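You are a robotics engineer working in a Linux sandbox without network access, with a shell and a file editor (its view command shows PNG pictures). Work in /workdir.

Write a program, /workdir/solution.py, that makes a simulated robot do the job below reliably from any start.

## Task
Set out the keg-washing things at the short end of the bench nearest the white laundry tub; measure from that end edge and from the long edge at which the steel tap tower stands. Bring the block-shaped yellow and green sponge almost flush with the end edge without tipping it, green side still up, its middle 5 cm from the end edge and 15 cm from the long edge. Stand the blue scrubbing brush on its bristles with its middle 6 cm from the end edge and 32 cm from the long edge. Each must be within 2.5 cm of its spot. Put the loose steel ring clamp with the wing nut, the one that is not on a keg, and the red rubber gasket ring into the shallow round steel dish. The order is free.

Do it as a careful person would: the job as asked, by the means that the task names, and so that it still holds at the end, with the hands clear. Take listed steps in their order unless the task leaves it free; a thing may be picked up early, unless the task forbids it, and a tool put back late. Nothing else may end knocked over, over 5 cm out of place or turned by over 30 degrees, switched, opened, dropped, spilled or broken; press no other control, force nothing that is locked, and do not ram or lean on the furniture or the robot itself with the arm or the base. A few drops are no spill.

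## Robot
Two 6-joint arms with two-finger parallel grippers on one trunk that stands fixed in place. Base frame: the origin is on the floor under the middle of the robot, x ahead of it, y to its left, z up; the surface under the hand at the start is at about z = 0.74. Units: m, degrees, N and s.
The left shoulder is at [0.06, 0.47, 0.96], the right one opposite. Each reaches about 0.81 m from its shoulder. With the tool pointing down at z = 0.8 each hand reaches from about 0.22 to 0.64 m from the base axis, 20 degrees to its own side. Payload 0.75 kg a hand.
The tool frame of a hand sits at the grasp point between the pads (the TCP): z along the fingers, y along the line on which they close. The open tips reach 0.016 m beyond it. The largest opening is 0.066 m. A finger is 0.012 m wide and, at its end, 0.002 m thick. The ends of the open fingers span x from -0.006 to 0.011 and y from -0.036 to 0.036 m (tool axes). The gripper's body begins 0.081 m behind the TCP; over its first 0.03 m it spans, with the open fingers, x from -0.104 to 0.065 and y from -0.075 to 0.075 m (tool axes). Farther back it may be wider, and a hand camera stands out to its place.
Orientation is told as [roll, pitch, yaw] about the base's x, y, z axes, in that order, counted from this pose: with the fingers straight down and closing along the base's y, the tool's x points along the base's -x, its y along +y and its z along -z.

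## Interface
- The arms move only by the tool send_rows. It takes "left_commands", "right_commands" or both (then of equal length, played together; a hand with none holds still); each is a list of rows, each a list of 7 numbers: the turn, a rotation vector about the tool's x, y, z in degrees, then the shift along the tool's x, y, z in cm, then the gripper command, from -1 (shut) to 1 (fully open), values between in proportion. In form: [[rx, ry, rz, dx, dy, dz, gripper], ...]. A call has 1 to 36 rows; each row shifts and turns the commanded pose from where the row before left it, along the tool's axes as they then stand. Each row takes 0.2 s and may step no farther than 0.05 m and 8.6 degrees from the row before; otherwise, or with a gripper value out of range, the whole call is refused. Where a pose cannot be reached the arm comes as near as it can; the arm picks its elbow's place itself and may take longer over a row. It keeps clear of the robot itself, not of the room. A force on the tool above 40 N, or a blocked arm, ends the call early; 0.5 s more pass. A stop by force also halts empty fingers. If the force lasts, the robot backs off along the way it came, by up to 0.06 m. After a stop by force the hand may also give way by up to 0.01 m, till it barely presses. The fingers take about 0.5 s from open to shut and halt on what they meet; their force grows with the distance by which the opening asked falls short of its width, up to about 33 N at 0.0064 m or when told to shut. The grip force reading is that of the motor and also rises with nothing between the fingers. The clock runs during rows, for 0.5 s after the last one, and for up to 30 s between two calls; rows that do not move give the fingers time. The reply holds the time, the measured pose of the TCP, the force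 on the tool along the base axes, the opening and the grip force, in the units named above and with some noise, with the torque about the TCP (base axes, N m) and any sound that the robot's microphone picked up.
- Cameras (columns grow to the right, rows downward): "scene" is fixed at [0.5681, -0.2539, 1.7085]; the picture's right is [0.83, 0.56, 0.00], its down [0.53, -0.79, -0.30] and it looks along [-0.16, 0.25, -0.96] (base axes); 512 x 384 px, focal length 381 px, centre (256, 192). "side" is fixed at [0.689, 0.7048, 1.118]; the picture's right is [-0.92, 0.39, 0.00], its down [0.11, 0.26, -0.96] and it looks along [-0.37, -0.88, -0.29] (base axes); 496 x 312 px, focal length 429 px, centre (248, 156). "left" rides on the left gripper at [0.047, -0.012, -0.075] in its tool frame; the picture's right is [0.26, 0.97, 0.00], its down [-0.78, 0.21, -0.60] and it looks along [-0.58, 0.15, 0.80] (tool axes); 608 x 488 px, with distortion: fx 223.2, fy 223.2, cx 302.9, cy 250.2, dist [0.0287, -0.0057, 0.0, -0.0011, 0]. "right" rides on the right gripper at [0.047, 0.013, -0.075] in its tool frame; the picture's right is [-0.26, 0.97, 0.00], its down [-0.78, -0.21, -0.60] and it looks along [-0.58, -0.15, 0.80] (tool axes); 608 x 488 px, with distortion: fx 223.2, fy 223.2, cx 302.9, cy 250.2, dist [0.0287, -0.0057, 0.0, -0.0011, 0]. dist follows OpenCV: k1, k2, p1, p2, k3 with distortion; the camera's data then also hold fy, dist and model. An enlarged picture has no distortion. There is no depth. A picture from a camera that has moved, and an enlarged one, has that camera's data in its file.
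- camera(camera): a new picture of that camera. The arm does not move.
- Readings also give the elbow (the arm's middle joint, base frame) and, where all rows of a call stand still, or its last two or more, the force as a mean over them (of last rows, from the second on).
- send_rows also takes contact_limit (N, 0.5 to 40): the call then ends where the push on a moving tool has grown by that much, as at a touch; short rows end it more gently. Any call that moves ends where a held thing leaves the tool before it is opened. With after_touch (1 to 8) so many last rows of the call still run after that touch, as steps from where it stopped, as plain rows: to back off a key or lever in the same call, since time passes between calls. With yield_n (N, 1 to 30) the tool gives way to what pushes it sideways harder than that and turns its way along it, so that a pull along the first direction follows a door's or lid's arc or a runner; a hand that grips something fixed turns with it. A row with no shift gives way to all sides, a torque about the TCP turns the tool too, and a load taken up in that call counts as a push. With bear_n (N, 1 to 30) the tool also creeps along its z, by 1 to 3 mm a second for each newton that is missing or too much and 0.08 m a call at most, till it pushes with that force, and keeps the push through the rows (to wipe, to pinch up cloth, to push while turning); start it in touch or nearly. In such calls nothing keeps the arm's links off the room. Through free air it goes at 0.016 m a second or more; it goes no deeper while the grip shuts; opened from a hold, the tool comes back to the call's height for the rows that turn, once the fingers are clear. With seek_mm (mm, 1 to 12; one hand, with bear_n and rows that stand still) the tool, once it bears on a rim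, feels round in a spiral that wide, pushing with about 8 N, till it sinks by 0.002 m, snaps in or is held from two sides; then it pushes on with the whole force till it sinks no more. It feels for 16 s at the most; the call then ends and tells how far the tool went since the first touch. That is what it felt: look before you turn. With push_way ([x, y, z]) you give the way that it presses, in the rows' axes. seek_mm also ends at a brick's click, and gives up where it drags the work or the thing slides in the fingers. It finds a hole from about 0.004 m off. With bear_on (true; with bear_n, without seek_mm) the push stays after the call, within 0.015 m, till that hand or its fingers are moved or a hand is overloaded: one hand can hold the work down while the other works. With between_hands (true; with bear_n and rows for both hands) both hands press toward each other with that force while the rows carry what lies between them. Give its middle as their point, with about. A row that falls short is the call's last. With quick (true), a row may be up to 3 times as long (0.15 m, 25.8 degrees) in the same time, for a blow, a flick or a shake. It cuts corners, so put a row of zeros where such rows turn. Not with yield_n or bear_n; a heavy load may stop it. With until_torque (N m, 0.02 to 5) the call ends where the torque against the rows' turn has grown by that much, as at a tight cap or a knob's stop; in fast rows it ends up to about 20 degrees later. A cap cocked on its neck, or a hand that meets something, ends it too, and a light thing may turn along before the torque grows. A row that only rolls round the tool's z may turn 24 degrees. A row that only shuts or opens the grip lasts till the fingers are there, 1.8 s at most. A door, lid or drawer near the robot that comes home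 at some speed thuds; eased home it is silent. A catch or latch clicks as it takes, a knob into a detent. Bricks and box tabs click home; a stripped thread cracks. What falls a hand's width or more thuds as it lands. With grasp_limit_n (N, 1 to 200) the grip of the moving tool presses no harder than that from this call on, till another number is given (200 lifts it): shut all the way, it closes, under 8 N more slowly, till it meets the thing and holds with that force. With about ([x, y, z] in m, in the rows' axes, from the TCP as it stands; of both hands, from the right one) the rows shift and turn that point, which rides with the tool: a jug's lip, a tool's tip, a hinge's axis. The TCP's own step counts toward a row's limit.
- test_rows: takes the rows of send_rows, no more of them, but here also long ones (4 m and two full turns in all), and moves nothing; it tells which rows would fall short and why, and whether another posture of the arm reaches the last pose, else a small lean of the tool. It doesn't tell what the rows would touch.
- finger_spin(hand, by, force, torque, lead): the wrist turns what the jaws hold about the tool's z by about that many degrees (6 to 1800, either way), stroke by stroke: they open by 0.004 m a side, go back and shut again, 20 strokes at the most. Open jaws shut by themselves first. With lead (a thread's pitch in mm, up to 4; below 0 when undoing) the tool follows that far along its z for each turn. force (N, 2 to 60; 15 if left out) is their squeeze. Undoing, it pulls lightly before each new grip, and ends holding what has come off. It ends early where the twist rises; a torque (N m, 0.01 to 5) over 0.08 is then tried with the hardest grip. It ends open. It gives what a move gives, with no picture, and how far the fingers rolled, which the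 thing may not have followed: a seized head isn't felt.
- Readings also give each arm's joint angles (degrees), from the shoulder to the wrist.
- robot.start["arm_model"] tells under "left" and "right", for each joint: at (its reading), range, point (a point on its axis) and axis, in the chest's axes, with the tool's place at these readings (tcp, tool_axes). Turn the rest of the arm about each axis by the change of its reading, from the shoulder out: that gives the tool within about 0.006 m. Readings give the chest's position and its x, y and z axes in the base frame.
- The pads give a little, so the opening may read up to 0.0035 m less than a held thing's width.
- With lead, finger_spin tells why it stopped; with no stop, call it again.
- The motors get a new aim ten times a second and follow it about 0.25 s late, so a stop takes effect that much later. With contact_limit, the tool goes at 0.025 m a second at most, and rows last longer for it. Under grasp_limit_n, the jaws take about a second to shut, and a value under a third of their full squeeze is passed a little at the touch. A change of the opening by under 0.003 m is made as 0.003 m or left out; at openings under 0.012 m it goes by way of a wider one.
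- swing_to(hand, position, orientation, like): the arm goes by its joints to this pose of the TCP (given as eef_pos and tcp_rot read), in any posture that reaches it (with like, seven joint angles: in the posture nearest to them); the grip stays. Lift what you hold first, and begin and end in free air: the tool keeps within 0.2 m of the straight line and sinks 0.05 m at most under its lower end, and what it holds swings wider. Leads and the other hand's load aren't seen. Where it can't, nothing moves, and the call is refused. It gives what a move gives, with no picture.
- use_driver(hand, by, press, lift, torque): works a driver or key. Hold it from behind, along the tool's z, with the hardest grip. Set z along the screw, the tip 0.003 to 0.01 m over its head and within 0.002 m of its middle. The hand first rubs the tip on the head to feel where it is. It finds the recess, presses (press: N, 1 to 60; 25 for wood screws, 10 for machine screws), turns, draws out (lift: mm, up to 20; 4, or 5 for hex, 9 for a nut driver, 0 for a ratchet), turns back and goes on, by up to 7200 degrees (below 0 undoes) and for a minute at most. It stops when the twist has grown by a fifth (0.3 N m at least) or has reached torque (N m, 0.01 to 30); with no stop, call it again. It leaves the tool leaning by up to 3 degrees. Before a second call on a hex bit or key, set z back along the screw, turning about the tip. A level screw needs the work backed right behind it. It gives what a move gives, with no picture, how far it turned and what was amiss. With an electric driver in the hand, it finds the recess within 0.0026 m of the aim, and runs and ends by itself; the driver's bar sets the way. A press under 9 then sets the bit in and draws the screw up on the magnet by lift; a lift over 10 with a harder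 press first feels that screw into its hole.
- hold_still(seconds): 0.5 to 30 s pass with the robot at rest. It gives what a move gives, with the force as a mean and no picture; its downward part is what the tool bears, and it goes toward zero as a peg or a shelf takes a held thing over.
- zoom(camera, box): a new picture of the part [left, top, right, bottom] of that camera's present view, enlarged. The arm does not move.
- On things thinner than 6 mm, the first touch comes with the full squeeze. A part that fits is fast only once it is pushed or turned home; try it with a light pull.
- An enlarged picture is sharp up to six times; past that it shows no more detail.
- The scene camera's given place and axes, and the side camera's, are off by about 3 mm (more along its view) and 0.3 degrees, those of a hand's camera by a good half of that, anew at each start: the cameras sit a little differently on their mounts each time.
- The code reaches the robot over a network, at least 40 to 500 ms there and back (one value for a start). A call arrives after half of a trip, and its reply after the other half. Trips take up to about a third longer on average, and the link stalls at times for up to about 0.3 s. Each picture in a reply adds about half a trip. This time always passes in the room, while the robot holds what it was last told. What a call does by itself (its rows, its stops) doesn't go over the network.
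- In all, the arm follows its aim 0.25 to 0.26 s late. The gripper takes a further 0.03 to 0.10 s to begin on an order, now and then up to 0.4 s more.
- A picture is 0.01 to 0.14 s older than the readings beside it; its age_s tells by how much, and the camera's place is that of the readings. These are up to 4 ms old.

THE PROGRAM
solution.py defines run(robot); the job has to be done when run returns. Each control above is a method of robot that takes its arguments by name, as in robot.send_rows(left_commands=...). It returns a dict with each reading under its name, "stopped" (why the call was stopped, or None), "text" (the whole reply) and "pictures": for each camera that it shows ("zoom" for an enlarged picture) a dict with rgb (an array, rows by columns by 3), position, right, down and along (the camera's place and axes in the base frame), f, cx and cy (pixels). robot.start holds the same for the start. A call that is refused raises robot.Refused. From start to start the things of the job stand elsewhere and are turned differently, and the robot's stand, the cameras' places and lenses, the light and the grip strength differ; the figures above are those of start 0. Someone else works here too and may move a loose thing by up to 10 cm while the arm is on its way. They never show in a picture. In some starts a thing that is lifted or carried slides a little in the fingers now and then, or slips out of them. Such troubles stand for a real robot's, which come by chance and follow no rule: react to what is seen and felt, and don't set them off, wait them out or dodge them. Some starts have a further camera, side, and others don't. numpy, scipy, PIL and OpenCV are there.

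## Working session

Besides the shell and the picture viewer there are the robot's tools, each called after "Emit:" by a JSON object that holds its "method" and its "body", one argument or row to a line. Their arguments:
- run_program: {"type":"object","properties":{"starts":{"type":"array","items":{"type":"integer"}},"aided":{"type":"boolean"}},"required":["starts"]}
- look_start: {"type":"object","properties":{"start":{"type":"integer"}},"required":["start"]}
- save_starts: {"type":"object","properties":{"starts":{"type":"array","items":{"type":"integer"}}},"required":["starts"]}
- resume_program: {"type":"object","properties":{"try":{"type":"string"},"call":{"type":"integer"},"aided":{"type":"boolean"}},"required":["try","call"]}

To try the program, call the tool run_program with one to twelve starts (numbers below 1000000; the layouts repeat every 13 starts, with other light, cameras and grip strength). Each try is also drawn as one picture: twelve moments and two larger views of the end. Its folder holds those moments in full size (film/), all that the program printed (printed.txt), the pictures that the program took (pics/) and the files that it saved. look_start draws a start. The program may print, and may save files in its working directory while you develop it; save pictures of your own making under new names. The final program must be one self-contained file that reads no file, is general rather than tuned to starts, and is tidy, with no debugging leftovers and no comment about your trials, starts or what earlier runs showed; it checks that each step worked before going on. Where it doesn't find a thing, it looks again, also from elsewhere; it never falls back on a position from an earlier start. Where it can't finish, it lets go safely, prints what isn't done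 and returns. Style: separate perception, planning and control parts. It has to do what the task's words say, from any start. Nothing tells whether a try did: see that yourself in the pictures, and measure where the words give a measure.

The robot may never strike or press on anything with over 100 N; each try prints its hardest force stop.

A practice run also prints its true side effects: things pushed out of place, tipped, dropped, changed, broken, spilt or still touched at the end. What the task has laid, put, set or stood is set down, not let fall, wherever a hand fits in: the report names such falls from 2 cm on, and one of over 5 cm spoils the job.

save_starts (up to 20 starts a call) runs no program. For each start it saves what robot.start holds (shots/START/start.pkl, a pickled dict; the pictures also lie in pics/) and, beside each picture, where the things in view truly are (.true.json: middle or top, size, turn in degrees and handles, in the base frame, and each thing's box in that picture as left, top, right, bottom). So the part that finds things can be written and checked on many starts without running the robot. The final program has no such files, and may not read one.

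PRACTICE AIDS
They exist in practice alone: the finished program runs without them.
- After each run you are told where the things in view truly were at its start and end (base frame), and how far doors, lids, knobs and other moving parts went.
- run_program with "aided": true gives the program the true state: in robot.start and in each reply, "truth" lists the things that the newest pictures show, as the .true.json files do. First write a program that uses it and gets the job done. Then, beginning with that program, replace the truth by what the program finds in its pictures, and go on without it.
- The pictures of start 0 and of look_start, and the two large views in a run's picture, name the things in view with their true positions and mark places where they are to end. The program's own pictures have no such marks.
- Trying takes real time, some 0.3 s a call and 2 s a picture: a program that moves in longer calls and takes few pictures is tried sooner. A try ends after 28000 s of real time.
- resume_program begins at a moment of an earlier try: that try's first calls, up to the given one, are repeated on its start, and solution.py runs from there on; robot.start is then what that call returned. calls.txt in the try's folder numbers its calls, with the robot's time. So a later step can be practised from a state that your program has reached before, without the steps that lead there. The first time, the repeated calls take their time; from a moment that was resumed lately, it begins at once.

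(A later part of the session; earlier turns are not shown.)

```bash
cd /workdir; ls; ls src dev runs; cat src/0_head.py; cat src/1_perception.py
```

```text
dev
pics
runs
shots
solution.py
src
start0
dev:
exp_base.py
geo.py
mont.py
reg0.py
reg1.py
t_hand0.py
t_plan.py
t_scene.py
truth.py
vis.py

runs:
002_start0
003_start9
004_start12
005_start11
005_start9

src:
0_head.py
1_perception.py
2_planning.py
"""Set out the keg-washing things at the laundry-tub end of the bench.

The robot stands at the long edge that carries the tap tower and has the tub end to its left, so
all measures are taken from the bench corner between these two edges.

Perception finds the corner and the things by fitting their shapes to the pictures. Planning picks
hand poses and ways that are in reach and clear. Control moves the hands and checks every step.
Lengths are in metres and angles in degrees; heights named "z" in a shape count from the bench top.
"""
from dataclasses import dataclass, field, replace
from itertools import product

import cv2
import numpy as np
from scipy.ndimage import map_coordinates
from scipy.spatial.transform import Rotation

BENCH_Z = 0.74
SPOTS = {"sponge": (0.15, 0.05), "brush": (0.32, 0.06)}  # from the long edge, from the end edge
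UP = np.array([0.0, 0.0, 1.0])
TOOL_DOWN = np.diag([-1.0, 1.0, -1.0])
FULL_OPENING = 0.066
TIP_BEYOND_TCP = 0.016


def turn2(angle):
    c, s = np.cos(np.radians(angle)), np.sin(np.radians(angle))
    return np.array([[c, -s], [s, c]])


def heading(angle):
    return turn2(angle)[:, 0]


def bearing(vector):
    return float(np.degrees(np.arctan2(vector[1], vector[0])))


def wrap(angle, period=360.0):
    return (angle + period / 2) % period - period / 2


def above(xy, z):
    return np.array([xy[0], xy[1], BENCH_Z + z])


def from_rotvec(vector):
    return Rotation.from_rotvec(vector, degrees=True).as_matrix()


def to_rotvec(matrix):
    return Rotation.from_matrix(matrix).as_rotvec(degrees=True)


# --------------------------------------------------------------------------------------------------
# Perception
# --------------------------------------------------------------------------------------------------

class Shape:
    """A solid as a stack of level slices. A part is (corners, rounding, z_low, z_high).

    Below the height mirrors_below its sides may mirror the wood, and so may show either colour.
    """

    CELL = 0.0005
    HALF = 0.2

    def __init__(self, parts, hole=0.0, mirrors_below=0.0):
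        low, high = min(p[2] for p in parts), max(p[3] for p in parts)
        self.levels = np.linspace(low, high, int(np.ceil((high - low) / 0.004)) + 1)
        self.sure = self.levels >= mirrors_below
        self.reach = max(np.linalg.norm(p[0], axis=1).max() + p[1] for p in parts)
        axis = np.arange(-self.HALF, self.HALF, self.CELL, dtype=np.float32)
        points = np.stack(np.meshgrid(axis, axis, indexing="ij"), -1)
        fields = [self._polygon(points, np.array(p[0], np.float32)) - p[1] for p in parts]
        bore = hole - np.linalg.norm(points, axis=-1) if hole else -1.0
        self.slices = [np.maximum(bore, np.min([f for f, p in zip(fields, parts)
                                                if p[2] - 1e-6 <= z <= p[3] + 1e-6], axis=0))
                       for z in self.levels]
        self.plan = np.min(self.slices, axis=0)

    @staticmethod
    def _polygon(points, corners):
        """Signed distance to a point, a line or a convex, anticlockwise polygon."""
        nearest, inside = np.inf, len(corners) > 2
        for a, b in zip(corners, np.roll(corners, -1, axis=0)):
            edge, offset = b - a, points - a
            share = np.clip(offset @ edge / max(edge @ edge, 1e-12), 0, 1)
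            nearest = np.minimum(nearest, np.linalg.norm(offset - share[..., None] * edge, axis=-1))
            inside = inside & (edge[0] * offset[..., 1] > edge[1] * offset[..., 0])
        return np.where(inside, -nearest, nearest)

    def _read(self, image, local):
        index = np.moveaxis((local + self.HALF) / self.CELL, -1, 0)
        return map_coordinates(image, index, order=1, mode="nearest")

    def plan_distance(self, points, xy, yaw):
        """Distance of points from the outline as seen from straight above."""
        return self._read(self.plan, (points - xy) @ turn2(yaw))

    def ray_distance(self, origin, rays, xy, yaw):
        """By how much each ray misses the solid (below 0: hits it), measured level."""
        slope = rays[..., :2] / np.minimum(rays[..., 2:], -0.02) @ turn2(yaw)
        foot = (origin[:2] - xy) @ turn2(yaw)
        each = np.array([self._read(image, foot + slope * (BENCH_Z + z - origin[2]))
                         for z, image in zip(self.levels, self.slices)])
        return np.maximum(each.min(axis=0), 0) + np.minimum(each[self.sure].min(axis=0), 0)


@dataclass
class Kind:
    shape: Shape
    colour: str
    level: float      # the height at which its outline is sharpest
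    period: float     # the turn after which it looks the same (0 for round things)


def known_kinds():
    centre = [(0.0, 0.0)]
    sponge = [([(-0.04, -0.0245), (0.04, -0.0245), (0.04, 0.0245), (-0.04, 0.0245)], 0.008, 0.025, 0.032)]
    brush = [([(-0.073, 0), (-0.055, -0.016), (-0.036, -0.0232), (0.0735, -0.015), (0.0735, 0.015),
               (-0.036, 0.0232), (-0.055, 0.016)], 0.008, 0.027, 0.038),
             ([(-0.054, -0.004), (-0.054, 0.004)], 0.009, 0.038, 0.052),
             ([(-0.049, -0.004), (-0.049, 0.004)], 0.009, 0.052, 0.066),
             ([(0.064, -0.004), (0.064, 0.004)], 0.009, 0.038, 0.068),
             ([(-0.042, 0), (0.058, 0)], 0.010, 0.066, 0.082),
             ([(-0.042, 0), (0.059, 0)], 0.013, 0.070, 0.078),
             ([(-0.035, 0), (0.050, 0)], 0.004, 0.080, 0.084)]
    clamp = [(centre, 0.0385, 0.0, 0.016),
             ([(-0.047, 0), (-0.036, -0.005)], 0.007, 0.0, 0.016),
             ([(0.034, -0.0125), (0.052, -0.0125)], 0.0045, 0.0, 0.016),
             ([(0.034, 0.0125), (0.052, 0.0125)], 0.0045, 0.0, 0.016),
             ([(0.046, -0.01), (0.046, 0.03)], 0.004, 0.004, 0.012),
             ([(0.046, 0.025), (0.053, 0.045), (0.039, 0.045)], 0.004, 0.004, 0.012)]
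    dish = [(centre, 0.076, 0.037, 0.04), (centre, 0.072, 0.018, 0.037), (centre, 0.069, 0.0, 0.018)]
    return {"sponge": Kind(Shape(sponge), "green", 0.031, 180.0),
            "brush": Kind(Shape(brush), "blue", 0.04, 360.0),
            "clamp": Kind(Shape(clamp, hole=0.027, mirrors_below=0.011), "steel", 0.012, 360.0),
            "gasket": Kind(Shape([(centre, 0.0315, 0.001, 0.004)], hole=0.021), "red", 0.003, 0.0),
            "dish": Kind(Shape(dish, mirrors_below=0.038), "filled", 0.04, 0.0)}


@dataclass
class Thing:
    xy: np.ndarray
    yaw: float = 0.0
    match: float = 1.0    # the share of its outline that the picture bears out
    doubt: float = 0.0    # how far off the place may be, beyond the fixed camera's own error


@dataclass
class Corner:
    """The bench corner; yaw is the way across the bench, along the end edge."""
    xy: np.ndarray
    yaw: float

    def place(self, from_long, from_end):
        return self.xy + turn2(self.yaw) @ (from_long, -from_end)

    def measure(self, xy):
        return (xy - self.xy) @ turn2(self.yaw) * (1, -1)


class Grid:
    """A level raster: rows run along the base's x, columns along its y."""

    def __init__(self, low, high, cell):
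        self.cell = cell
        axes = [np.arange(a, b, cell) for a, b in zip(low, high)]
        self.xy = np.stack(np.meshgrid(*axes, indexing="ij"), -1)

    @classmethod
    def around(cls, xy, half, cell):
        half = cell * round(half / cell)
        return cls(np.subtract(xy, half), np.add(xy, half + cell / 2), cell)

    def at(self, z):
        return np.dstack([self.xy, np.full(self.xy.shape[:2], BENCH_Z + z)])


class View:
    """One picture: its camera model, and its pixels sorted by colour against that of the wood."""

    def __init__(self, picture, wood=None):
        self.rgb = np.asarray(picture["rgb"])
        self.origin = np.array(picture["position"], float)
        self.axes = np.array([picture["right"], picture["down"], picture["along"]], float)
        fy = picture.get("fy") or picture["f"]
        self.lens = np.array([[picture["f"], 0, picture["cx"] - 0.5], [0, fy, picture["cy"] - 0.5], [0, 0, 1]])
        dist = picture.get("dist")
        self.dist = np.zeros(5) if dist is None else np.array(dist, float)
        self.seen = np.ones(self.rgb.shape[:2], np.uint8)
        logs = np.log(cv2.GaussianBlur(self.rgb.astype(np.float32), (0, 0), 0.7) + 4)
        self.light = logs[..., 1]
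        self.warmth = logs[..., 0] - logs[..., 2]
        self.redness = logs[..., 0] - logs[..., 1]
        self.wood = wood or self._wood_colour()

    def _wood_colour(self):
        likely = (self.warmth > 0.12) & (self.warmth < 0.7) & (np.abs(self.redness - 0.1) < 0.16)
        if likely.sum() < 200:
            return 4.9, 0.3, 0.08
        uv = np.argwhere(likely)[::23, ::-1]
        rays = self.rays(uv)
        reach = (BENCH_Z - self.origin[2]) / np.minimum(rays[:, 2], -0.01)
        xy = self.origin[:2] + rays[:, :2] * reach[:, None]
        near = (np.abs(xy - (0.55, -0.05)) < 0.25).all(axis=1)
        u, v = (uv[near] if near.sum() > 50 else uv).T
        return tuple(float(np.median(c[v, u])) for c in (self.light, self.warmth, self.redness))

    def shift(self, pivot, turn, offset):
        """Correct the camera's pose by a turn about a pivot and an offset."""
        self.origin = pivot + turn @ (self.origin - pivot) + offset
        self.axes = self.axes @ turn.T

    def hide_fingers(self, tcp, tool, opening):
        outline = [(0.007, 0.005, 0.019), (0.037, 0.03, -0.042), (0.037, 0.035, -0.06)]
        for side in (-1, 1):
            corners = np.array([(sx * half, side * (opening / 2 + y), z) for half, thick, z in outline
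                                for sx in (-1, 1) for y in (-0.002, thick)])
            share = np.linspace(0, 1, 9)[:, None, None, None]
            cloud = (share * corners[:, None] + (1 - share) * corners).reshape(-1, 3)
            uv = self.pixels(tcp + cloud @ tool.T)
            uv = uv[uv[:, 0] > -1e4]
            cv2.fillConvexPoly(self.seen, cv2.convexHull(uv.astype(np.int32)), 0)

    def pixels(self, points):
        x, y, z = np.moveaxis((points - self.origin) @ self.axes.T, -1, 0)
        x, y = x / np.maximum(z, 1e-6), y / np.maximum(z, 1e-6)
        r2 = np.minimum(x * x + y * y, 4.0)
        k1, k2, p1, p2, k3 = self.dist
        gain = 1 + r2 * (k1 + r2 * (k2 + r2 * k3))
        u = x * gain + 2 * p1 * x * y + p2 * (r2 + 2 * x * x)
        v = y * gain + 2 * p2 * x * y + p1 * (r2 + 2 * y * y)
        uv = np.stack([u, v], -1) * self.lens.diagonal()[:2] + self.lens[:2, 2]
        return np.where((x * x + y * y < 25)[..., None], uv, -1e5)

    def rays(self, uv):
        flat = cv2.undistortPoints(np.array(uv, np.float64).reshape(-1, 1, 2), self.lens, self.dist)[:, 0]
        rays = np.column_stack([flat, np.ones(len(flat))]) @ self.axes
        return rays / np.linalg.norm(rays, axis=1, keepdims=True)

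    def sample(self, image, points):
        uv = self.pixels(points).astype(np.float32)
        return cv2.remap(image.astype(np.float32), uv[..., 0], uv[..., 1], cv2.INTER_LINEAR)

    def mask(self, colour):
        light, warmth, redness = (c - w for c, w in zip((self.light, self.warmth, self.redness), self.wood))
        lit = self.light > 2.9
        green = (redness < -0.2) & (warmth - redness > -0.06) & lit
        blue = (warmth < -0.52) & (warmth - redness < -0.36) & lit
        red = (redness > 0.25) & (warmth - redness < 0.25) & lit
        grey = warmth < -np.clip(0.75 * self.wood[1], 0.1, 0.15)
        masks = {"green": green, "blue": blue, "red": red, "steel": grey & ~green & ~blue,
                 "filled": (grey | red) & ~green & ~blue,
                 "wood": ~grey & (np.abs(redness) < 0.15) & (warmth < 0.35) & (light > -0.4)}
        return masks[colour] & (self.seen > 0)

    def evidence(self, colour, points):
        """+1 where a point has the colour, -1 where it has another and 0 where it is not seen."""
        return self.sample(2.0 * self.mask(colour) - self.seen, points)

    def outline(self, colour):
        """Pixels on the colour's border, except where fingers or the picture's edge make it."""
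        mask = cv2.medianBlur(self.mask(colour).astype(np.uint8), 3)
        free = cv2.erode(self.seen, np.ones((7, 7), np.uint8), borderValue=0) > 0
        across = np.argwhere((mask[:, 1:] != mask[:, :-1]) & free[:, 1:]) + (0, 0.5)
        down = np.argwhere((mask[1:] != mask[:-1]) & free[1:]) + (0.5, 0)
        return np.vstack([across, down])[:, ::-1]


def correlate(image, distance, band):
    """Score a shape, given by its distance field, at every cell: colour inside, none just outside."""
    inside, outside = distance < 0, (distance > 0) & (distance < band)
    kernel = inside / max(inside.sum(), 1) - outside / max(outside.sum(), 1)
    return cv2.filter2D(image, -1, kernel.astype(np.float32) / 2, borderType=cv2.BORDER_CONSTANT)


def peak(grid, scores):
    index = np.unravel_index(np.argmax(scores), scores.shape)
    return float(scores[index]), grid.xy[index].copy()


def agreement(view, kind, xy, yaw):
    """How well the picture's colours bear out the thing at this place, from -1 to 1."""
    points = Grid.around(xy, kind.shape.reach + 0.08, 0.002).at(kind.level)
    distance = kind.shape.ray_distance(view.origin, points - view.origin, xy, yaw)
    evidence = view.evidence(kind.colour, points)
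    shares = []
    for part in (distance < -0.001, (distance > 0.002) & (distance < 0.01)):
        shares.append(evidence[part].sum() / max(np.abs(evidence[part]).sum(), 0.3 * part.sum(), 1))
    return float(shares[0] - shares[1]) / 2


def border_rays(view, kind, xy, yaw, band):
    uv = view.outline(kind.colour)
    if not len(uv):
        return np.zeros((0, 3))
    rays = view.rays(uv)
    rays = rays[np.abs(kind.shape.ray_distance(view.origin, rays, xy, yaw)) < band]
    return rays[::len(rays) // 400 + 1]


def robust_fit(misses, guess, centre, spread, scale, rounds=8):
    """Gauss-Newton on misses(parameters) with Cauchy weights and a normal prior (centre, spread)."""
    guess = np.array(guess, float)
    for _ in range(rounds):
        miss = misses(guess)
        slopes = np.column_stack([(misses(guess + d) - misses(guess - d)) / 0.04
                                  for d in np.diag(0.02 * spread)])
        weights = 40 / len(miss) / (scale ** 2 + miss ** 2)
        normal = slopes.T @ (slopes * weights[:, None]) + np.eye(len(guess))
        step = np.linalg.solve(normal, slopes.T @ (weights * miss) + (guess - centre) / spread)
        guess -= step * spread
        if np.abs(step).max() < 0.003:
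            break
    return guess


def fit_thing(view, kind, xy, yaw):
    """Slide and turn the shape until its outline lies on the colour's border."""
    guess = centre = np.array([*xy, yaw])
    for band, scale in ((0.015, 0.003), (0.005, 0.0012)):
        rays = border_rays(view, kind, guess[:2], guess[2], band)
        if len(rays) >= 20:
            guess = robust_fit(lambda g: kind.shape.ray_distance(view.origin, rays, g[:2], g[2]),
                               guess, centre, np.array([0.015, 0.015, 15.0]), scale)
    xy, yaw = guess[:2], float(wrap(guess[2], kind.period)) if kind.period else 0.0
    return Thing(xy, yaw, agreement(view, kind, xy, yaw))


def find_thing(view, kind, grid, allowed=True, tries=2):
    """The best place for the shape anywhere on the grid."""
    evidence = view.evidence(kind.colour, grid.at(kind.level))
    patch = Grid.around((0, 0), kind.shape.reach + 0.012, grid.cell).xy
    found = []
    for yaw in np.arange(0, kind.period or 1, 15.0):
        scores = correlate(evidence, kind.shape.plan_distance(patch, 0.0, yaw), 0.01)
        found.append((*peak(grid, np.where(allowed, scores, -1)), yaw))
    found.sort(key=lambda f: -f[0])
    picks = []
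    for _, xy, yaw in found:
        if len(picks) < tries and all(abs(wrap(yaw - y)) > 40 or np.linalg.norm(xy - p) > 0.02 for p, y in picks):
            picks.append((xy, yaw))
    return max((fit_thing(view, kind, xy, yaw) for xy, yaw in picks), key=lambda t: t.match)


def spot_near(view, kind, thing, radius):
    """Where a thing shows in a hand's picture, within a radius of where it is expected."""
    cell = 0.002
    patch = Grid.around(thing.xy, kind.shape.reach + 0.07, cell).at(kind.level)
    grid = Grid.around(thing.xy, kind.shape.reach + 0.07 + radius, cell)
    distance = kind.shape.ray_distance(view.origin, patch - view.origin, thing.xy, thing.yaw)
    scores = correlate(view.evidence(kind.colour, grid.at(kind.level)), distance, 0.012)
    return peak(grid, np.where(np.linalg.norm(grid.xy - thing.xy, axis=-1) <= radius, scores, -1))


def settle_camera(view, pivot, sights, offset_spread=0.007, turn_spread=2.5):
    """Correct a hand camera's pose so that things lie where they are known to be.

    Each sight is (kind, thing, the place where it shows). The view is corrected in place; the turn
    about the pivot and the offset are returned.
    """
    spread = np.array([turn_spread] * 3 + [offset_spread] * 3)
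    origin, axes = view.origin, view.axes

    def misses(change, borders):
        turn = from_rotvec(change[:3])
        eye = pivot + turn @ (origin - pivot) + change[3:]
        return np.concatenate([
            kind.shape.ray_distance(eye, rays @ turn.T, thing.xy, thing.yaw)
            * min(1.0, 0.15 / np.linalg.norm(above(thing.xy, kind.level) - origin))
            for (kind, thing, _), rays in zip(sights, borders)])

    def centre_misses(change):
        turn = from_rotvec(change[:3])
        eye = pivot + turn @ (origin - pivot) + change[3:]
        result = []
        for kind, thing, shown in sights:
            ray, wanted = turn @ (above(shown, kind.level) - origin), above(thing.xy, kind.level) - eye
            result.extend(0.15 * (ray / np.linalg.norm(ray) - wanted / np.linalg.norm(wanted)))
        return np.array(result)

    change = robust_fit(centre_misses, np.zeros(6), 0.0, spread, 0.02)
    for band, scale in ((0.012, 0.004), (0.008, 0.002), (0.005, 0.0012)):
        turn = from_rotvec(change[:3])
        view.shift(pivot, turn, change[3:])
        borders = [border_rays(view, kind, thing.xy, thing.yaw, band) @ turn for kind, thing, _ in sights]
        view.origin, view.axes = origin, axes
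        if sum(map(len, borders)) >= 20:
            change = robust_fit(lambda c: misses(c, borders), change, 0.0, spread, scale)
    view.shift(pivot, from_rotvec(change[:3]), change[3:])
    return from_rotvec(change[:3]), change[3:]


def find_corner(view):
    """The two straight edges at which the lit wood ends toward the robot and toward the tub."""
    grid = Grid((0.1, -0.5), (0.95, 0.7), 0.002)
    points = grid.at(0)
    wood = cv2.morphologyEx((view.evidence("wood", points) > 0).astype(np.uint8), cv2.MORPH_OPEN,
                            np.ones((7, 7), np.uint8))
    count, labels = cv2.connectedComponents(wood)
    middle = (np.abs(grid.xy - (0.5, -0.05)) < 0.2).all(axis=-1)
    if count < 2:
        return None
    top = labels == 1 + np.argmax(np.bincount(labels[middle], minlength=count)[1:])
    top = cv2.dilate(top.astype(np.uint8), np.ones((21, 21), np.uint8)) > 0
    light, seen = view.sample(view.light, points), view.sample(view.seen, points) > 0.99
    steps = []
    for axis, inward in ((0, 1), (1, -1)):
        step = np.roll(light, -inward, axis) - np.roll(light, inward, axis)
        valid = top & np.roll(seen, 2, axis) & np.roll(seen, -2, axis) & (step > 0.08)
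        valid &= np.roll(light, -4 * inward, axis) > view.wood[0] - 0.55
        steps.append((grid.xy[valid], np.minimum(step[valid], 0.35)))
    best = None
    bins = np.arange(-1, 1.2, 0.001)
    for yaw in np.arange(-20, 20.01, 0.25):
        lines = []
        for axis, (xy, weight) in enumerate(steps):
            votes = np.histogram(xy @ turn2(yaw)[:, axis], bins, weights=weight)[0]
            votes = np.convolve(votes, [1, 2, 3, 4, 3, 2, 1], "same") / 8
            lines.append((votes.max(), bins[votes.argmax()] + 0.0005))
        strength, offsets = np.transpose(lines)
        if best is None or strength.sum() > best[0].sum():
            best = strength, Corner(turn2(yaw) @ offsets, float(yaw))
    return best[1] if best[0].min() > 10 else None


KEG_RADIUS = 0.118
KEG_HEIGHT = 0.316


def find_keg(view, corner):
    """The keg's axis, from the steel hoop at its foot and, where it shows, the one at its top."""
    grid = Grid((0.0, -1.0), (1.0, 0.2), 0.004)
    patch = Grid.around((0, 0), KEG_RADIUS + 0.03, grid.cell).xy
    radius = np.linalg.norm(patch, axis=-1) - KEG_RADIUS
    hoop, beyond = (radius > -0.008) & (radius < 0), (radius > 0.004) & (radius < 0.016)
    kernel = (hoop / hoop.sum() - beyond / beyond.sum()).astype(np.float32) / 2
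    scores = sum(cv2.filter2D(view.evidence("steel", grid.at(z)), -1, kernel, borderType=cv2.BORDER_CONSTANT)
                 for z in (0.01, KEG_HEIGHT - 0.004) if BENCH_Z + z < view.origin[2] - 0.2)
    on_bench = (corner.measure(grid.xy) > KEG_RADIUS).all(axis=-1)
    score, xy = peak(grid, np.where(on_bench, scores, -1))
    return Thing(xy, match=score)
```

```bash
cd /workdir; cat src/2_planning.py; cat dev/exp_base.py; cat dev/t_plan.py; cat dev/truth.py
```

```text
# --------------------------------------------------------------------------------------------------
# Planning. A pose is [x, y, z, yaw, lean, roll]: the fingers close across the yaw direction, their
# tips lean forward along it, and roll turns the hand about it.
# --------------------------------------------------------------------------------------------------

PARK = {"left": np.array([0.24, 0.47, 1.05, 0, 0, 0]), "right": np.array([0.15, -0.17, 1.05, 0, 0, 0])}
THING_HEIGHT = {"sponge": 0.032, "brush": 0.084, "clamp": 0.019, "gasket": 0.005, "dish": 0.04}
SPONGE_HALF = np.array([0.048, 0.0325])
HANDLE_Z = 0.073
DISH_FLOOR = 0.004
FINGER_TAPER = 22.0


@dataclass
class Block:
    """An upright, rounded box that the robot keeps clear of."""
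    xy: np.ndarray
    top: float
    half: tuple = (0.0, 0.0)
    rounding: float = 0.0
    yaw: float = 0.0
    margin: float = 0.003

    def level_distance(self, xy):
        excess = np.abs((xy - self.xy) @ turn2(self.yaw)) - self.half
        return np.linalg.norm(np.maximum(excess, 0), axis=-1) + np.minimum(excess.max(axis=-1), 0) - self.rounding

    def distance(self, points):
        level, over = self.level_distance(points[..., :2]), points[..., 2] - BENCH_Z - self.top
        outside = np.hypot(np.maximum(level, 0), np.maximum(over, 0))
        return outside + np.minimum(np.maximum(level, over), 0) - self.margin


@dataclass
class DishWall:
    xy: np.ndarray

    def distance(self, points):
        radius, z = np.linalg.norm(points[..., :2] - self.xy, axis=-1), points[..., 2] - BENCH_Z
        z_wall = np.clip(z, 0, 0.038)
        return np.hypot(radius - 0.065 - 0.24 * z_wall, z - z_wall) + 0.004


def blocks_of(name, thing):
    def at(u, v=0.0):
        return thing.xy + turn2(thing.yaw) @ (u, v)

    margin = 0.003 + thing.doubt
    if name == "keg":
        return [Block(thing.xy, KEG_HEIGHT, rounding=KEG_RADIUS, margin=margin + 0.009),
                Block(thing.xy, KEG_HEIGHT + 0.16, rounding=0.06, margin=margin + 0.009)]
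    parts = {"sponge": [(at(0), 0.032, SPONGE_HALF - 0.008, 0.008)],
             "brush": [(at(0.01), 0.04, (0.055, 0.008), 0.02), (at(-0.06), 0.04, (0, 0), 0.021),
                       (at(0.007), 0.084, (0.055, 0), 0.013)],
             "clamp": [(at(0), 0.017, (0, 0), 0.0385), (at(0.046, 0.016), 0.019, (0.006, 0.028), 0.005),
                       (at(-0.046), 0.017, (0, 0), 0.009)],
             "gasket": [(at(0), 0.005, (0, 0), 0.0315)],
             "dish": [(at(0), 0.04, (0, 0), 0.076)]}[name]
    return [Block(*part, yaw=thing.yaw, margin=margin) for part in parts]


def obstacles(things, without=()):
    platform = Block(np.array([-0.03, 0.0]), 0.093, half=(0.21, 0.61), margin=0.004)
    return [platform] + [b for name, t in things.items() if name not in without for b in blocks_of(name, t)]


def balls_of(name, thing):
    """Balls (x, y, z, radius) that stand for a thing while it is carried."""
    def ring(radius):
        return [(*(radius * heading(a)), 0.006, 0.006) for a in range(0, 360, 30)]

    local = {"gasket": ring(0.026),
             "clamp": ring(0.033) + [(-0.047, 0, 0.008, 0.008), (0.05, -0.012, 0.008, 0.008),
                                     (0.05, 0.015, 0.008, 0.008), (0.046, 0.04, 0.009, 0.009)],
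             "brush": [(u, v, 0.012, 0.012) for u in np.linspace(-0.045, 0.07, 6) for v in (-0.017, 0.017)]
             + [(-0.07, 0, 0.012, 0.012)]}[name]
    return np.array([(*above(thing.xy + turn2(thing.yaw) @ (u, v), z), r) for u, v, z, r in local])


def tool_axes(poses):
    poses = np.asarray(poses, float)
    angles = np.stack([poses[..., 3], poses[..., 5], -poses[..., 4]], -1)
    turns = Rotation.from_euler("ZXY", angles.reshape(-1, 3), degrees=True).as_matrix()
    return turns.reshape(poses.shape[:-1] + (3, 3)) @ TOOL_DOWN


def pose_at_tips(xy, z, yaw, lean, roll=0.0):
    """The pose that has the lowest point of the shut fingertips at xy and this height."""
    axes = tool_axes([0, 0, 0, yaw, lean, roll])
    return np.array([*(above(xy, z + 0.003 * abs(axes[2, 0])) - TIP_BEYOND_TCP * axes[:, 2]), yaw, lean, roll])


def shifted(pose, offset):
    return np.concatenate([pose[:3] + offset, pose[3:]])


def raised(pose, by):
    return shifted(pose, by * UP)


def backed_off(pose, by):
    return shifted(pose, -by * tool_axes(pose)[:, 2])


def hand_balls(opening):
    balls = [(0.052, 0, -0.08, 0.02), (-0.055, 0, -0.12, 0.024), (-0.088, 0, -0.118, 0.032),
             (0, 0, -0.125, 0.04), (0, 0, -0.165, 0.04)]
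    balls += [(x, y, -0.086, 0.022) for x in (-0.01, 0.01) for y in (-0.056, -0.028, 0, 0.028, 0.056)]
    finger = [(0, 0.002, 0.011, 0.005), (0, 0.004, -0.002, 0.009), (-0.008, 0.008, -0.02, 0.01),
              (0.008, 0.008, -0.02, 0.01), (-0.018, 0.012, -0.046, 0.014), (0.018, 0.012, -0.046, 0.014)]
    balls += [(x, side * (opening / 2 + y), z, r) for side in (-1, 1) for x, y, z, r in finger]
    return np.array(balls)


def in_hand(balls, pose):
    return np.column_stack([(balls[:, :3] - pose[:3]) @ tool_axes(pose), balls[:, 3]])


def densify(poses, step=0.02, turn=6.0):
    dense = [poses[0]]
    for a, b in zip(poses, poses[1:]):
        count = np.ceil(max(np.linalg.norm((b - a)[:3]) / step, np.linalg.norm((b - a)[3:]) / turn, 1))
        dense.extend(np.linspace(a, b, int(count) + 1)[1:])
    return np.array(dense)


def soft_limit(value, easy, hard):
    """0 up to the easy value, rising to 4 at the hard one, and endless beyond it."""
    share = np.maximum((value - easy) / (hard - easy), 0)
    return np.where(share > 1, np.inf, 4 * share ** 2)


class Arm:
    """The reach and the bulk of one arm, from the robot's own model."""

    def __init__(self, side, start):
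        model = start["arm_model"][side]
        points = np.array(start["chest position"]) + np.array(model["point"])
        self.side = side
        self.shoulder, elbow, wrist = points[1], points[3], points[5]
        self.upper, self.fore = np.linalg.norm(elbow - self.shoulder), np.linalg.norm(wrist - elbow)
        self.hand = np.linalg.norm(np.subtract(model["tcp"], model["point"][5]))
        rise = np.degrees(np.arcsin((elbow - self.shoulder)[2] / self.upper))
        if (elbow - self.shoulder)[:2] @ (wrist - self.shoulder)[:2] < 0:
            rise = 180 - rise
        self.lowest_rise = rise + model["at"][1] - model["range"][1][1]

    def strain(self, poses, opening, around, held=None):
        """How awkward each pose is for the joints and how near to obstacles; endless if it can't be."""
        poses = np.atleast_2d(poses)
        axes = tool_axes(poses)
        wrist = poses[:, :3] - self.hand * axes[..., 2]
        span = wrist - self.shoulder
        length, level = np.linalg.norm(span, axis=1), np.linalg.norm(span[:, :2], axis=1)
        outward = span * (1, 1, 0) / level[:, None]
        cosine = (self.upper ** 2 + length ** 2 - self.fore ** 2) / (2 * self.upper * length)
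        rise = np.arctan2(span[:, 2], level) + np.arccos(np.clip(cosine, -1, 1))
        elbow = self.shoulder + self.upper * (np.cos(rise)[:, None] * outward + np.sin(rise)[:, None] * UP)
        forearm = (wrist - elbow) / np.linalg.norm(wrist - elbow, axis=1, keepdims=True)
        hinge = np.cross(forearm, axes[..., 2])
        hinge /= np.linalg.norm(hinge, axis=1, keepdims=True) + 1e-9

        def angle(a, b):
            return np.degrees(np.arccos(np.clip((a * b).sum(axis=1), -1, 1)))

        full = self.upper + self.fore
        bend = angle(forearm, axes[..., 2])
        cost = (soft_limit(length, full - 0.045, full - 0.015) + soft_limit(bend, 110, 123)
                + soft_limit(bend, 30, 12) + soft_limit(angle(hinge, np.cross(UP, outward)), 50, 120)
                + soft_limit(angle(hinge, axes[..., 1]), 135, 165)
                + soft_limit(np.degrees(rise) - self.lowest_rise, 6, 1.5))

        balls = hand_balls(opening) if held is None else np.vstack([hand_balls(opening), held])
        share = np.linspace(0, 1, 8)[None, :, None]
        links = [wrist[:, None] + share * (elbow - wrist)[:, None],
                 elbow[:, None] + share[:, :5] * (self.shoulder - elbow)[:, None]]
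        centres = np.concatenate([poses[:, None, :3] + balls[:, :3] @ axes.transpose(0, 2, 1)] + links, axis=1)
        radii = np.concatenate([balls[:, 3], np.full(13, 0.04)])
        for thing in around:
            gap = (thing.distance(centres) - radii).min(axis=1)
            cost += soft_limit(gap, 0.03 if getattr(thing, "top", 0) > 0.2 else 0.012, 0.0)
        return cost

    def way_strain(self, poses, opening, around, held=None):
        return float(self.strain(densify(poses), opening, around, held).max())

    def free_way(self, start, end, opening, around):
        """Waypoints after start, up to end, for an empty hand well above the bench."""
        sign = 1 if self.side == "left" else -1
        middle = (start + end) / 2
        over = np.concatenate([end[:2], [max(start[2], end[2])], end[3:]])
        lifted = np.concatenate([start[:2], [max(start[2], end[2])], start[3:]])
        vias = [[], [raised(middle, 0.05)], [over], [lifted]]
        for x, y, z in ((0.3, 0.12 * sign, 1.0), (0.28, 0.02 * sign, 1.0), (0.4, 0.1 * sign, 1.05)):
            vias += [[np.concatenate([(x, y, z), pose[3:]])] for pose in (middle, start, end)]
        costs = [self.way_strain([start, *via, end], opening, around) + 0.05 * k for k, via in enumerate(vias)]
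        best = int(np.argmin(costs))
        return vias[best] + [end] if np.isfinite(costs[best]) else None

    def facing(self, yaw):
        """The same yaw, counted so that the wrist need not pass its end stop."""
        middle = -45.0 if self.side == "left" else 45.0
        return middle + wrap(yaw - middle)


@dataclass
class Move:
    """One handling of one thing: come in, take hold or touch, go along the route, and leave."""
    name: str
    arm: Arm
    opening: float
    way_in: list           # from the parking pose to the first look
    hover: np.ndarray      # the last look, just clear of the thing
    begin: np.ndarray
    route: list            # from just after begin to just before end
    end: np.ndarray
    leave: list            # from just after end back to the parking pose
    cost: float = 0.0


def look_pose(hover):
    return raised(backed_off(hover, 0.04), 0.03)


def complete_move(name, arm, opening, hover, begin, route, end, clear, around):
    """Add the ways in and out, if there are any."""
    way_in = arm.free_way(PARK[arm.side], look_pose(hover), opening, around)
    way_out = arm.free_way(look_pose(clear), PARK[arm.side], opening, around)
    if way_in and way_out:
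        return Move(name, arm, opening, way_in, hover, begin, route, end, [clear, look_pose(clear)] + way_out)
    return None


def stand_strain(arm, poses, rise, opening, around, held=None):
    """The strain at working poses, at the hover above each, and at the look from there."""
    poses = np.array(poses)
    hovers = poses + np.array([0, 0, rise, 0, 0, 0])
    looks = np.array([look_pose(h) for h in hovers])
    return np.max([arm.strain(p, opening, around, held) for p in (poses, hovers, looks)], axis=0)


def carry_route(arm, begin, end, end_rise, opening, around, held):
    """The lowest clear way for a carried thing, from above begin to above end."""
    last = raised(end, end_rise)
    across = turn2(90) @ (end - begin)[:2] / (np.linalg.norm((end - begin)[:2]) + 1e-6)
    options = []
    for rise in (0.018, 0.035, 0.055, 0.1):
        first = raised(begin, rise)
        top = np.concatenate([last[:2], [max(first[2], last[2])], last[3:]])
        for share, aside in product((0.5, 0.25, 0.75, 0.0), (0.0, 0.04, -0.04, 0.08, -0.08)):
            via = shifted(first + share * (top - first), (*(aside * across), 0))
            for z in {first[2], top[2]}:
                route = [first, np.concatenate([via[:2], [z], via[3:]]), top, last]
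                options.append((20 * rise + 8 * abs(aside) + 8 * (z - first[2]) + abs(share - 0.5), route))
    best = (np.inf, None)
    for cost, route in sorted(options, key=lambda o: o[0]):
        if cost < best[0]:
            best = min(best, (cost + arm.way_strain(route, opening, around, held), route), key=lambda o: o[0])
    return best[1]


RING = {"gasket": dict(wall=0.026, opening=0.036, tips=0.0, tilt=25),
        "clamp": dict(wall=0.033, opening=0.04, tips=0.004, tilt=15)}
CLAMP_MIDDLE = np.array([0.007, 0.012])   # the centre of the smallest circle around it


def plan_ring(name, things, arms, avoid=()):
    """Take a ring by its wall, one finger in the hole, and lay it in the dish."""
    ring, dish, spec = things[name], things["dish"], RING[name]
    opening = spec["opening"]
    at_ring = obstacles(things, (name,)) + (blocks_of(name, ring)[1:] if name == "clamp" else [])
    at_dish = obstacles(things, RING.keys() | {"dish"}) + [DishWall(dish.xy)]
    on_way = obstacles(things, (name,))
    angles = (70, 85, 100, 115, -70, -85, -100, -115) if name == "clamp" else range(0, 360, 15)
    leans, yaws = (0, 10, 20, 28, 36, 44, 52), range(-180, 180, 15)
    options = []
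    for arm in arms:
        grips = list(product(angles, (-1, 1), leans))
        picks = [pose_at_tips(ring.xy + spec["wall"] * heading(ring.yaw + angle), spec["tips"],
                              arm.facing(ring.yaw + angle + 90 * side), lean) for angle, side, lean in grips]
        pick_costs = stand_strain(arm, picks, 0.035, opening, at_ring)
        places = {}
        for (angle, side, lean), pick, pick_cost in zip(grips, picks, pick_costs):
            if not np.isfinite(pick_cost):
                continue
            key = (angle if name == "clamp" else 0, side)
            if key not in places:
                grip = spec["wall"] * heading(angle) - CLAMP_MIDDLE if name == "clamp" else 0.008 * heading(angle)
                poses = [pose_at_tips(dish.xy + turn2(yaw - angle - 90 * side) @ grip, DISH_FLOOR + spec["tips"],
                                      arm.facing(yaw), tilt) for yaw, tilt in product(yaws, leans)]
                places[key] = np.array(poses), stand_strain(arm, poses, 0.055, 0.022, at_dish)
            poses, costs = places[key]
            tilt = np.abs(poses[:, 4] - lean)
            costs = (pick_cost + costs + soft_limit(tilt, -0.01, spec["tilt"] + 2) + lean / 50
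                     + np.abs(poses[:, 3] - pick[3]) / 150 + np.abs(pick[3] - arm.facing(0)) / 400)
            costs += sum(2.0 for side_used, yaw in avoid if side_used == arm.side and abs(wrap(yaw - pick[3])) < 12)
            options += [(costs[k], arm, pick, poses[k]) for k in np.argsort(costs)[:2] if np.isfinite(costs[k])]
    for cost, arm, pick, place in sorted(options, key=lambda o: o[0])[:25]:
        route = carry_route(arm, pick, place, 0.052, 0.012, on_way, in_hand(balls_of(name, ring), pick))
        move = route and complete_move(name, arm, opening, raised(pick, 0.035), pick, route, place,
                                       raised(place, 0.055), obstacles(things))
        if move:
            return replace(move, cost=cost)
    return None


def plan_brush(things, arms, target, avoid=()):
    """Take the brush by the middle of its handle and stand it on the target."""
    brush, opening = things["brush"], 0.06
    around = obstacles(things, ("brush",))
    swing = wrap(target.yaw - brush.yaw, 180.0)
    options = []
    for arm in arms:
        grips = list(product((0.006, -0.008, 0.02), (0, 180), range(-15, 51, 5), range(-30, 31, 5)))
        picks = np.array([[*above(brush.xy + u * heading(brush.yaw), HANDLE_Z), arm.facing(brush.yaw + flip),
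                           lean, roll] for u, flip, lean, roll in grips])
        places = np.array([[*above(target.xy + u * heading(brush.yaw + swing), HANDLE_Z), pick[3] + swing,
                            *pick[4:]] for (u, *_), pick in zip(grips, picks)])
        costs = (stand_strain(arm, picks, 0.04, opening, around) + stand_strain(arm, places, 0.04, opening, around)
                 + (picks[:, 4] / 35) ** 2 + (picks[:, 5] / 14) ** 2
                 + np.array([60 * abs(g[0] - 0.006) for g in grips]))
        options += [(costs[k], arm, picks[k], places[k]) for k in np.argsort(costs)[:12] if np.isfinite(costs[k])]
    for cost, arm, pick, place in sorted(options, key=lambda o: o[0]):
        held = in_hand(balls_of("brush", brush), pick)
        if not np.isfinite(arm.strain(place, opening, around, held)[0]):
            continue
        route = carry_route(arm, pick, place, 0.018, 0.026, around, held)
        move = route and complete_move("brush", arm, opening, raised(pick, 0.04), pick, route, place,
                                       raised(place, 0.045), obstacles(things))
        if move:
            return replace(move, cost=cost)
    return None


import numpy as np, pickle, time, cv2
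from scipy.spatial.transform import Rotation as Rot
DOWN=np.diag([-1.,1.,-1.])
def rpy(a): return Rot.from_euler('xyz',a,degrees=True).as_matrix()@DOWN
def tool(yaw,lean,roll=0):
    return Rot.from_euler('ZXY',[yaw,roll,-lean],degrees=True).as_matrix()@DOWN
LOG=[]
class Hand:
    def __init__(s,robot,side):
        s.robot=robot;s.side=side;s.grip=1.0;s.read(robot.start);s.cp=s.p.copy();s.cR=s.R.copy()
    def read(s,r):
        s.p=np.array(r[s.side+'_eef_pos']);s.R=rpy(r[s.side+'_tcp_rot']);s.last=r
    def rows(s,p,R,step=0.03,turn=6,hold=1):
        rv=Rot.from_matrix(s.cR.T@R).as_rotvec(degrees=True);d=np.array(p)-s.cp
        n=max(1,int(np.ceil(max(np.linalg.norm(d)/step,np.linalg.norm(rv)/turn))))
        out=[]
        for k in range(n):
            out.append([*(rv/n),*(100*s.cR.T@d/n),s.grip]);s.cR=s.cR@Rot.from_rotvec(rv/n,degrees=True).as_matrix()
        s.cp=np.array(p,float)
        return [[float(v) for v in r] for r in out]+[[0,0,0,0,0,0,s.grip]]*hold
    def go(s,p,R,tag='',step=0.03,turn=6,hold=1,**kw):
        rows=s.rows(p,R,step,turn,hold)
        for i in range(0,len(rows),36):
            r=s.robot.send_rows(**{s.side+'_commands':rows[i:i+36]},**kw); s.read(r)
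        e=Rot.from_matrix(s.R@s.cR.T).as_rotvec(degrees=True)
        print(f"{s.side[0]} {tag:8s} t={r['clock']:.1f} cmd={s.cp.round(4)} err={(1000*(s.p-s.cp)).round(1)} rot={e.round(1)} F={r[s.side+'_ft_force']} w={r[s.side+'_width']} {r['stopped'] or ''}")
        LOG.append((tag,s.side,s.cp.copy(),s.cR.copy(),r))
        return r
    def pic(s,tag=''):
        r=s.robot.camera(camera=s.side); LOG.append(('pic '+tag,s.side,s.cp.copy(),s.cR.copy(),r)); return r
def proj(p,P):
    d=np.array(P)-p['position']; z=d@p['along']
    return np.stack([p['f']*(d@p['right'])/z+p['cx'],p['f']*(d@p['down'])/z+p['cy']],-1)
def zoom_at(robot,P,half,tag=''):
    p=robot.start['pictures']['scene']; u,v=proj(p,P); h=half*p['f']/np.linalg.norm(np.array(P)-p['position'])
    w=h*4/3; u=np.clip(u,w,512-w); v=np.clip(v,h,384-h)
    r=robot.zoom(camera='scene',box=[float(u-w),float(v-h),float(u+w),float(v+h)]); LOG.append(('zoom '+tag,'scene',None,None,r)); return r
import sys,time,glob; sys.path.insert(0,'/workdir/dev')
from truth import *
exec(''.join(open(f'/workdir/src/{f}.py').read() for f in ('0_head','1_perception','2_planning')))
N={'sponge':'sponge','brush':'scrubbing brush','clamp':'spare clamp','gasket':'red spare gasket','dish':'steel parts dish'}
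def world(s):
    T=truth(s%13); c=Corner(np.array(T['bench']['top'][:2])+(-0.28,0.75),0.0); W={'keg':Thing(c.xy+(0.16,-0.705))}
    for n in N:
        tr=T[N[n]]; p=np.array(tr['centre'][:2])
        if n=='clamp': p=p+turn2(tr['yaw'])@(0,0.016)
        W[n]=Thing(p,tr['yaw'] if n=='clamp' else 0.0)
    return W,c
def show(m,t):
    if m is None: return 'NONE'
    return f"{m.arm.side[0]} {m.cost:.1f} {m.begin[3:].round().astype(int)}->{m.end[3:].round().astype(int)} h{m.route[0][2]-m.begin[2]:.3f} v{len(m.way_in)}{len(m.leave)-2} {time.time()-t:.1f}s"
if __name__=='__main__':
  for s in range(13):
    W,c=world(s); arms=[Arm(x,start(s)) for x in ('left','right')]; out=f'{s:2d}'
    t=time.time(); out+=' G '+show(plan_ring('gasket',W,arms),t); del W['gasket']
    t=time.time(); out+=' | C '+show(plan_ring('clamp',W,arms),t); del W['clamp']
    t=time.time(); out+=' | B '+show(plan_brush(W,arms,Thing(c.place(*SPOTS['brush']),0.0)),t)
    print(out)
import json,glob,pickle,sys
def truth(s):
    T={}
    for f in glob.glob(f'/workdir/shots/{s}/pics/*.true.json'):
        for t in json.load(open(f))['things']: T[t['name']]=t
    return T
def start(s): return pickle.load(open(f'/workdir/shots/{s}/start.pkl','rb'))
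if __name__=='__main__':
  for s in range(20):
    T=truth(s); d=start(s)
    print('==',s,list(d['pictures']),d['left_eef_pos'],d['left_tcp_rot'],d['right_eef_pos'],d['right_tcp_rot'],d['chest position'], d['pictures']['scene']['position'],d['pictures']['scene']['f'])
    for n in T:
        if n in ('bench','sponge','scrubbing brush','spare clamp','steel parts dish','red spare gasket','small keg') or not n.startswith(('small keg','spare clamp')):
            print('   ',{k:v for k,v in T[n].items() if k not in('box','handles','foot_top_z','tilt')})
```

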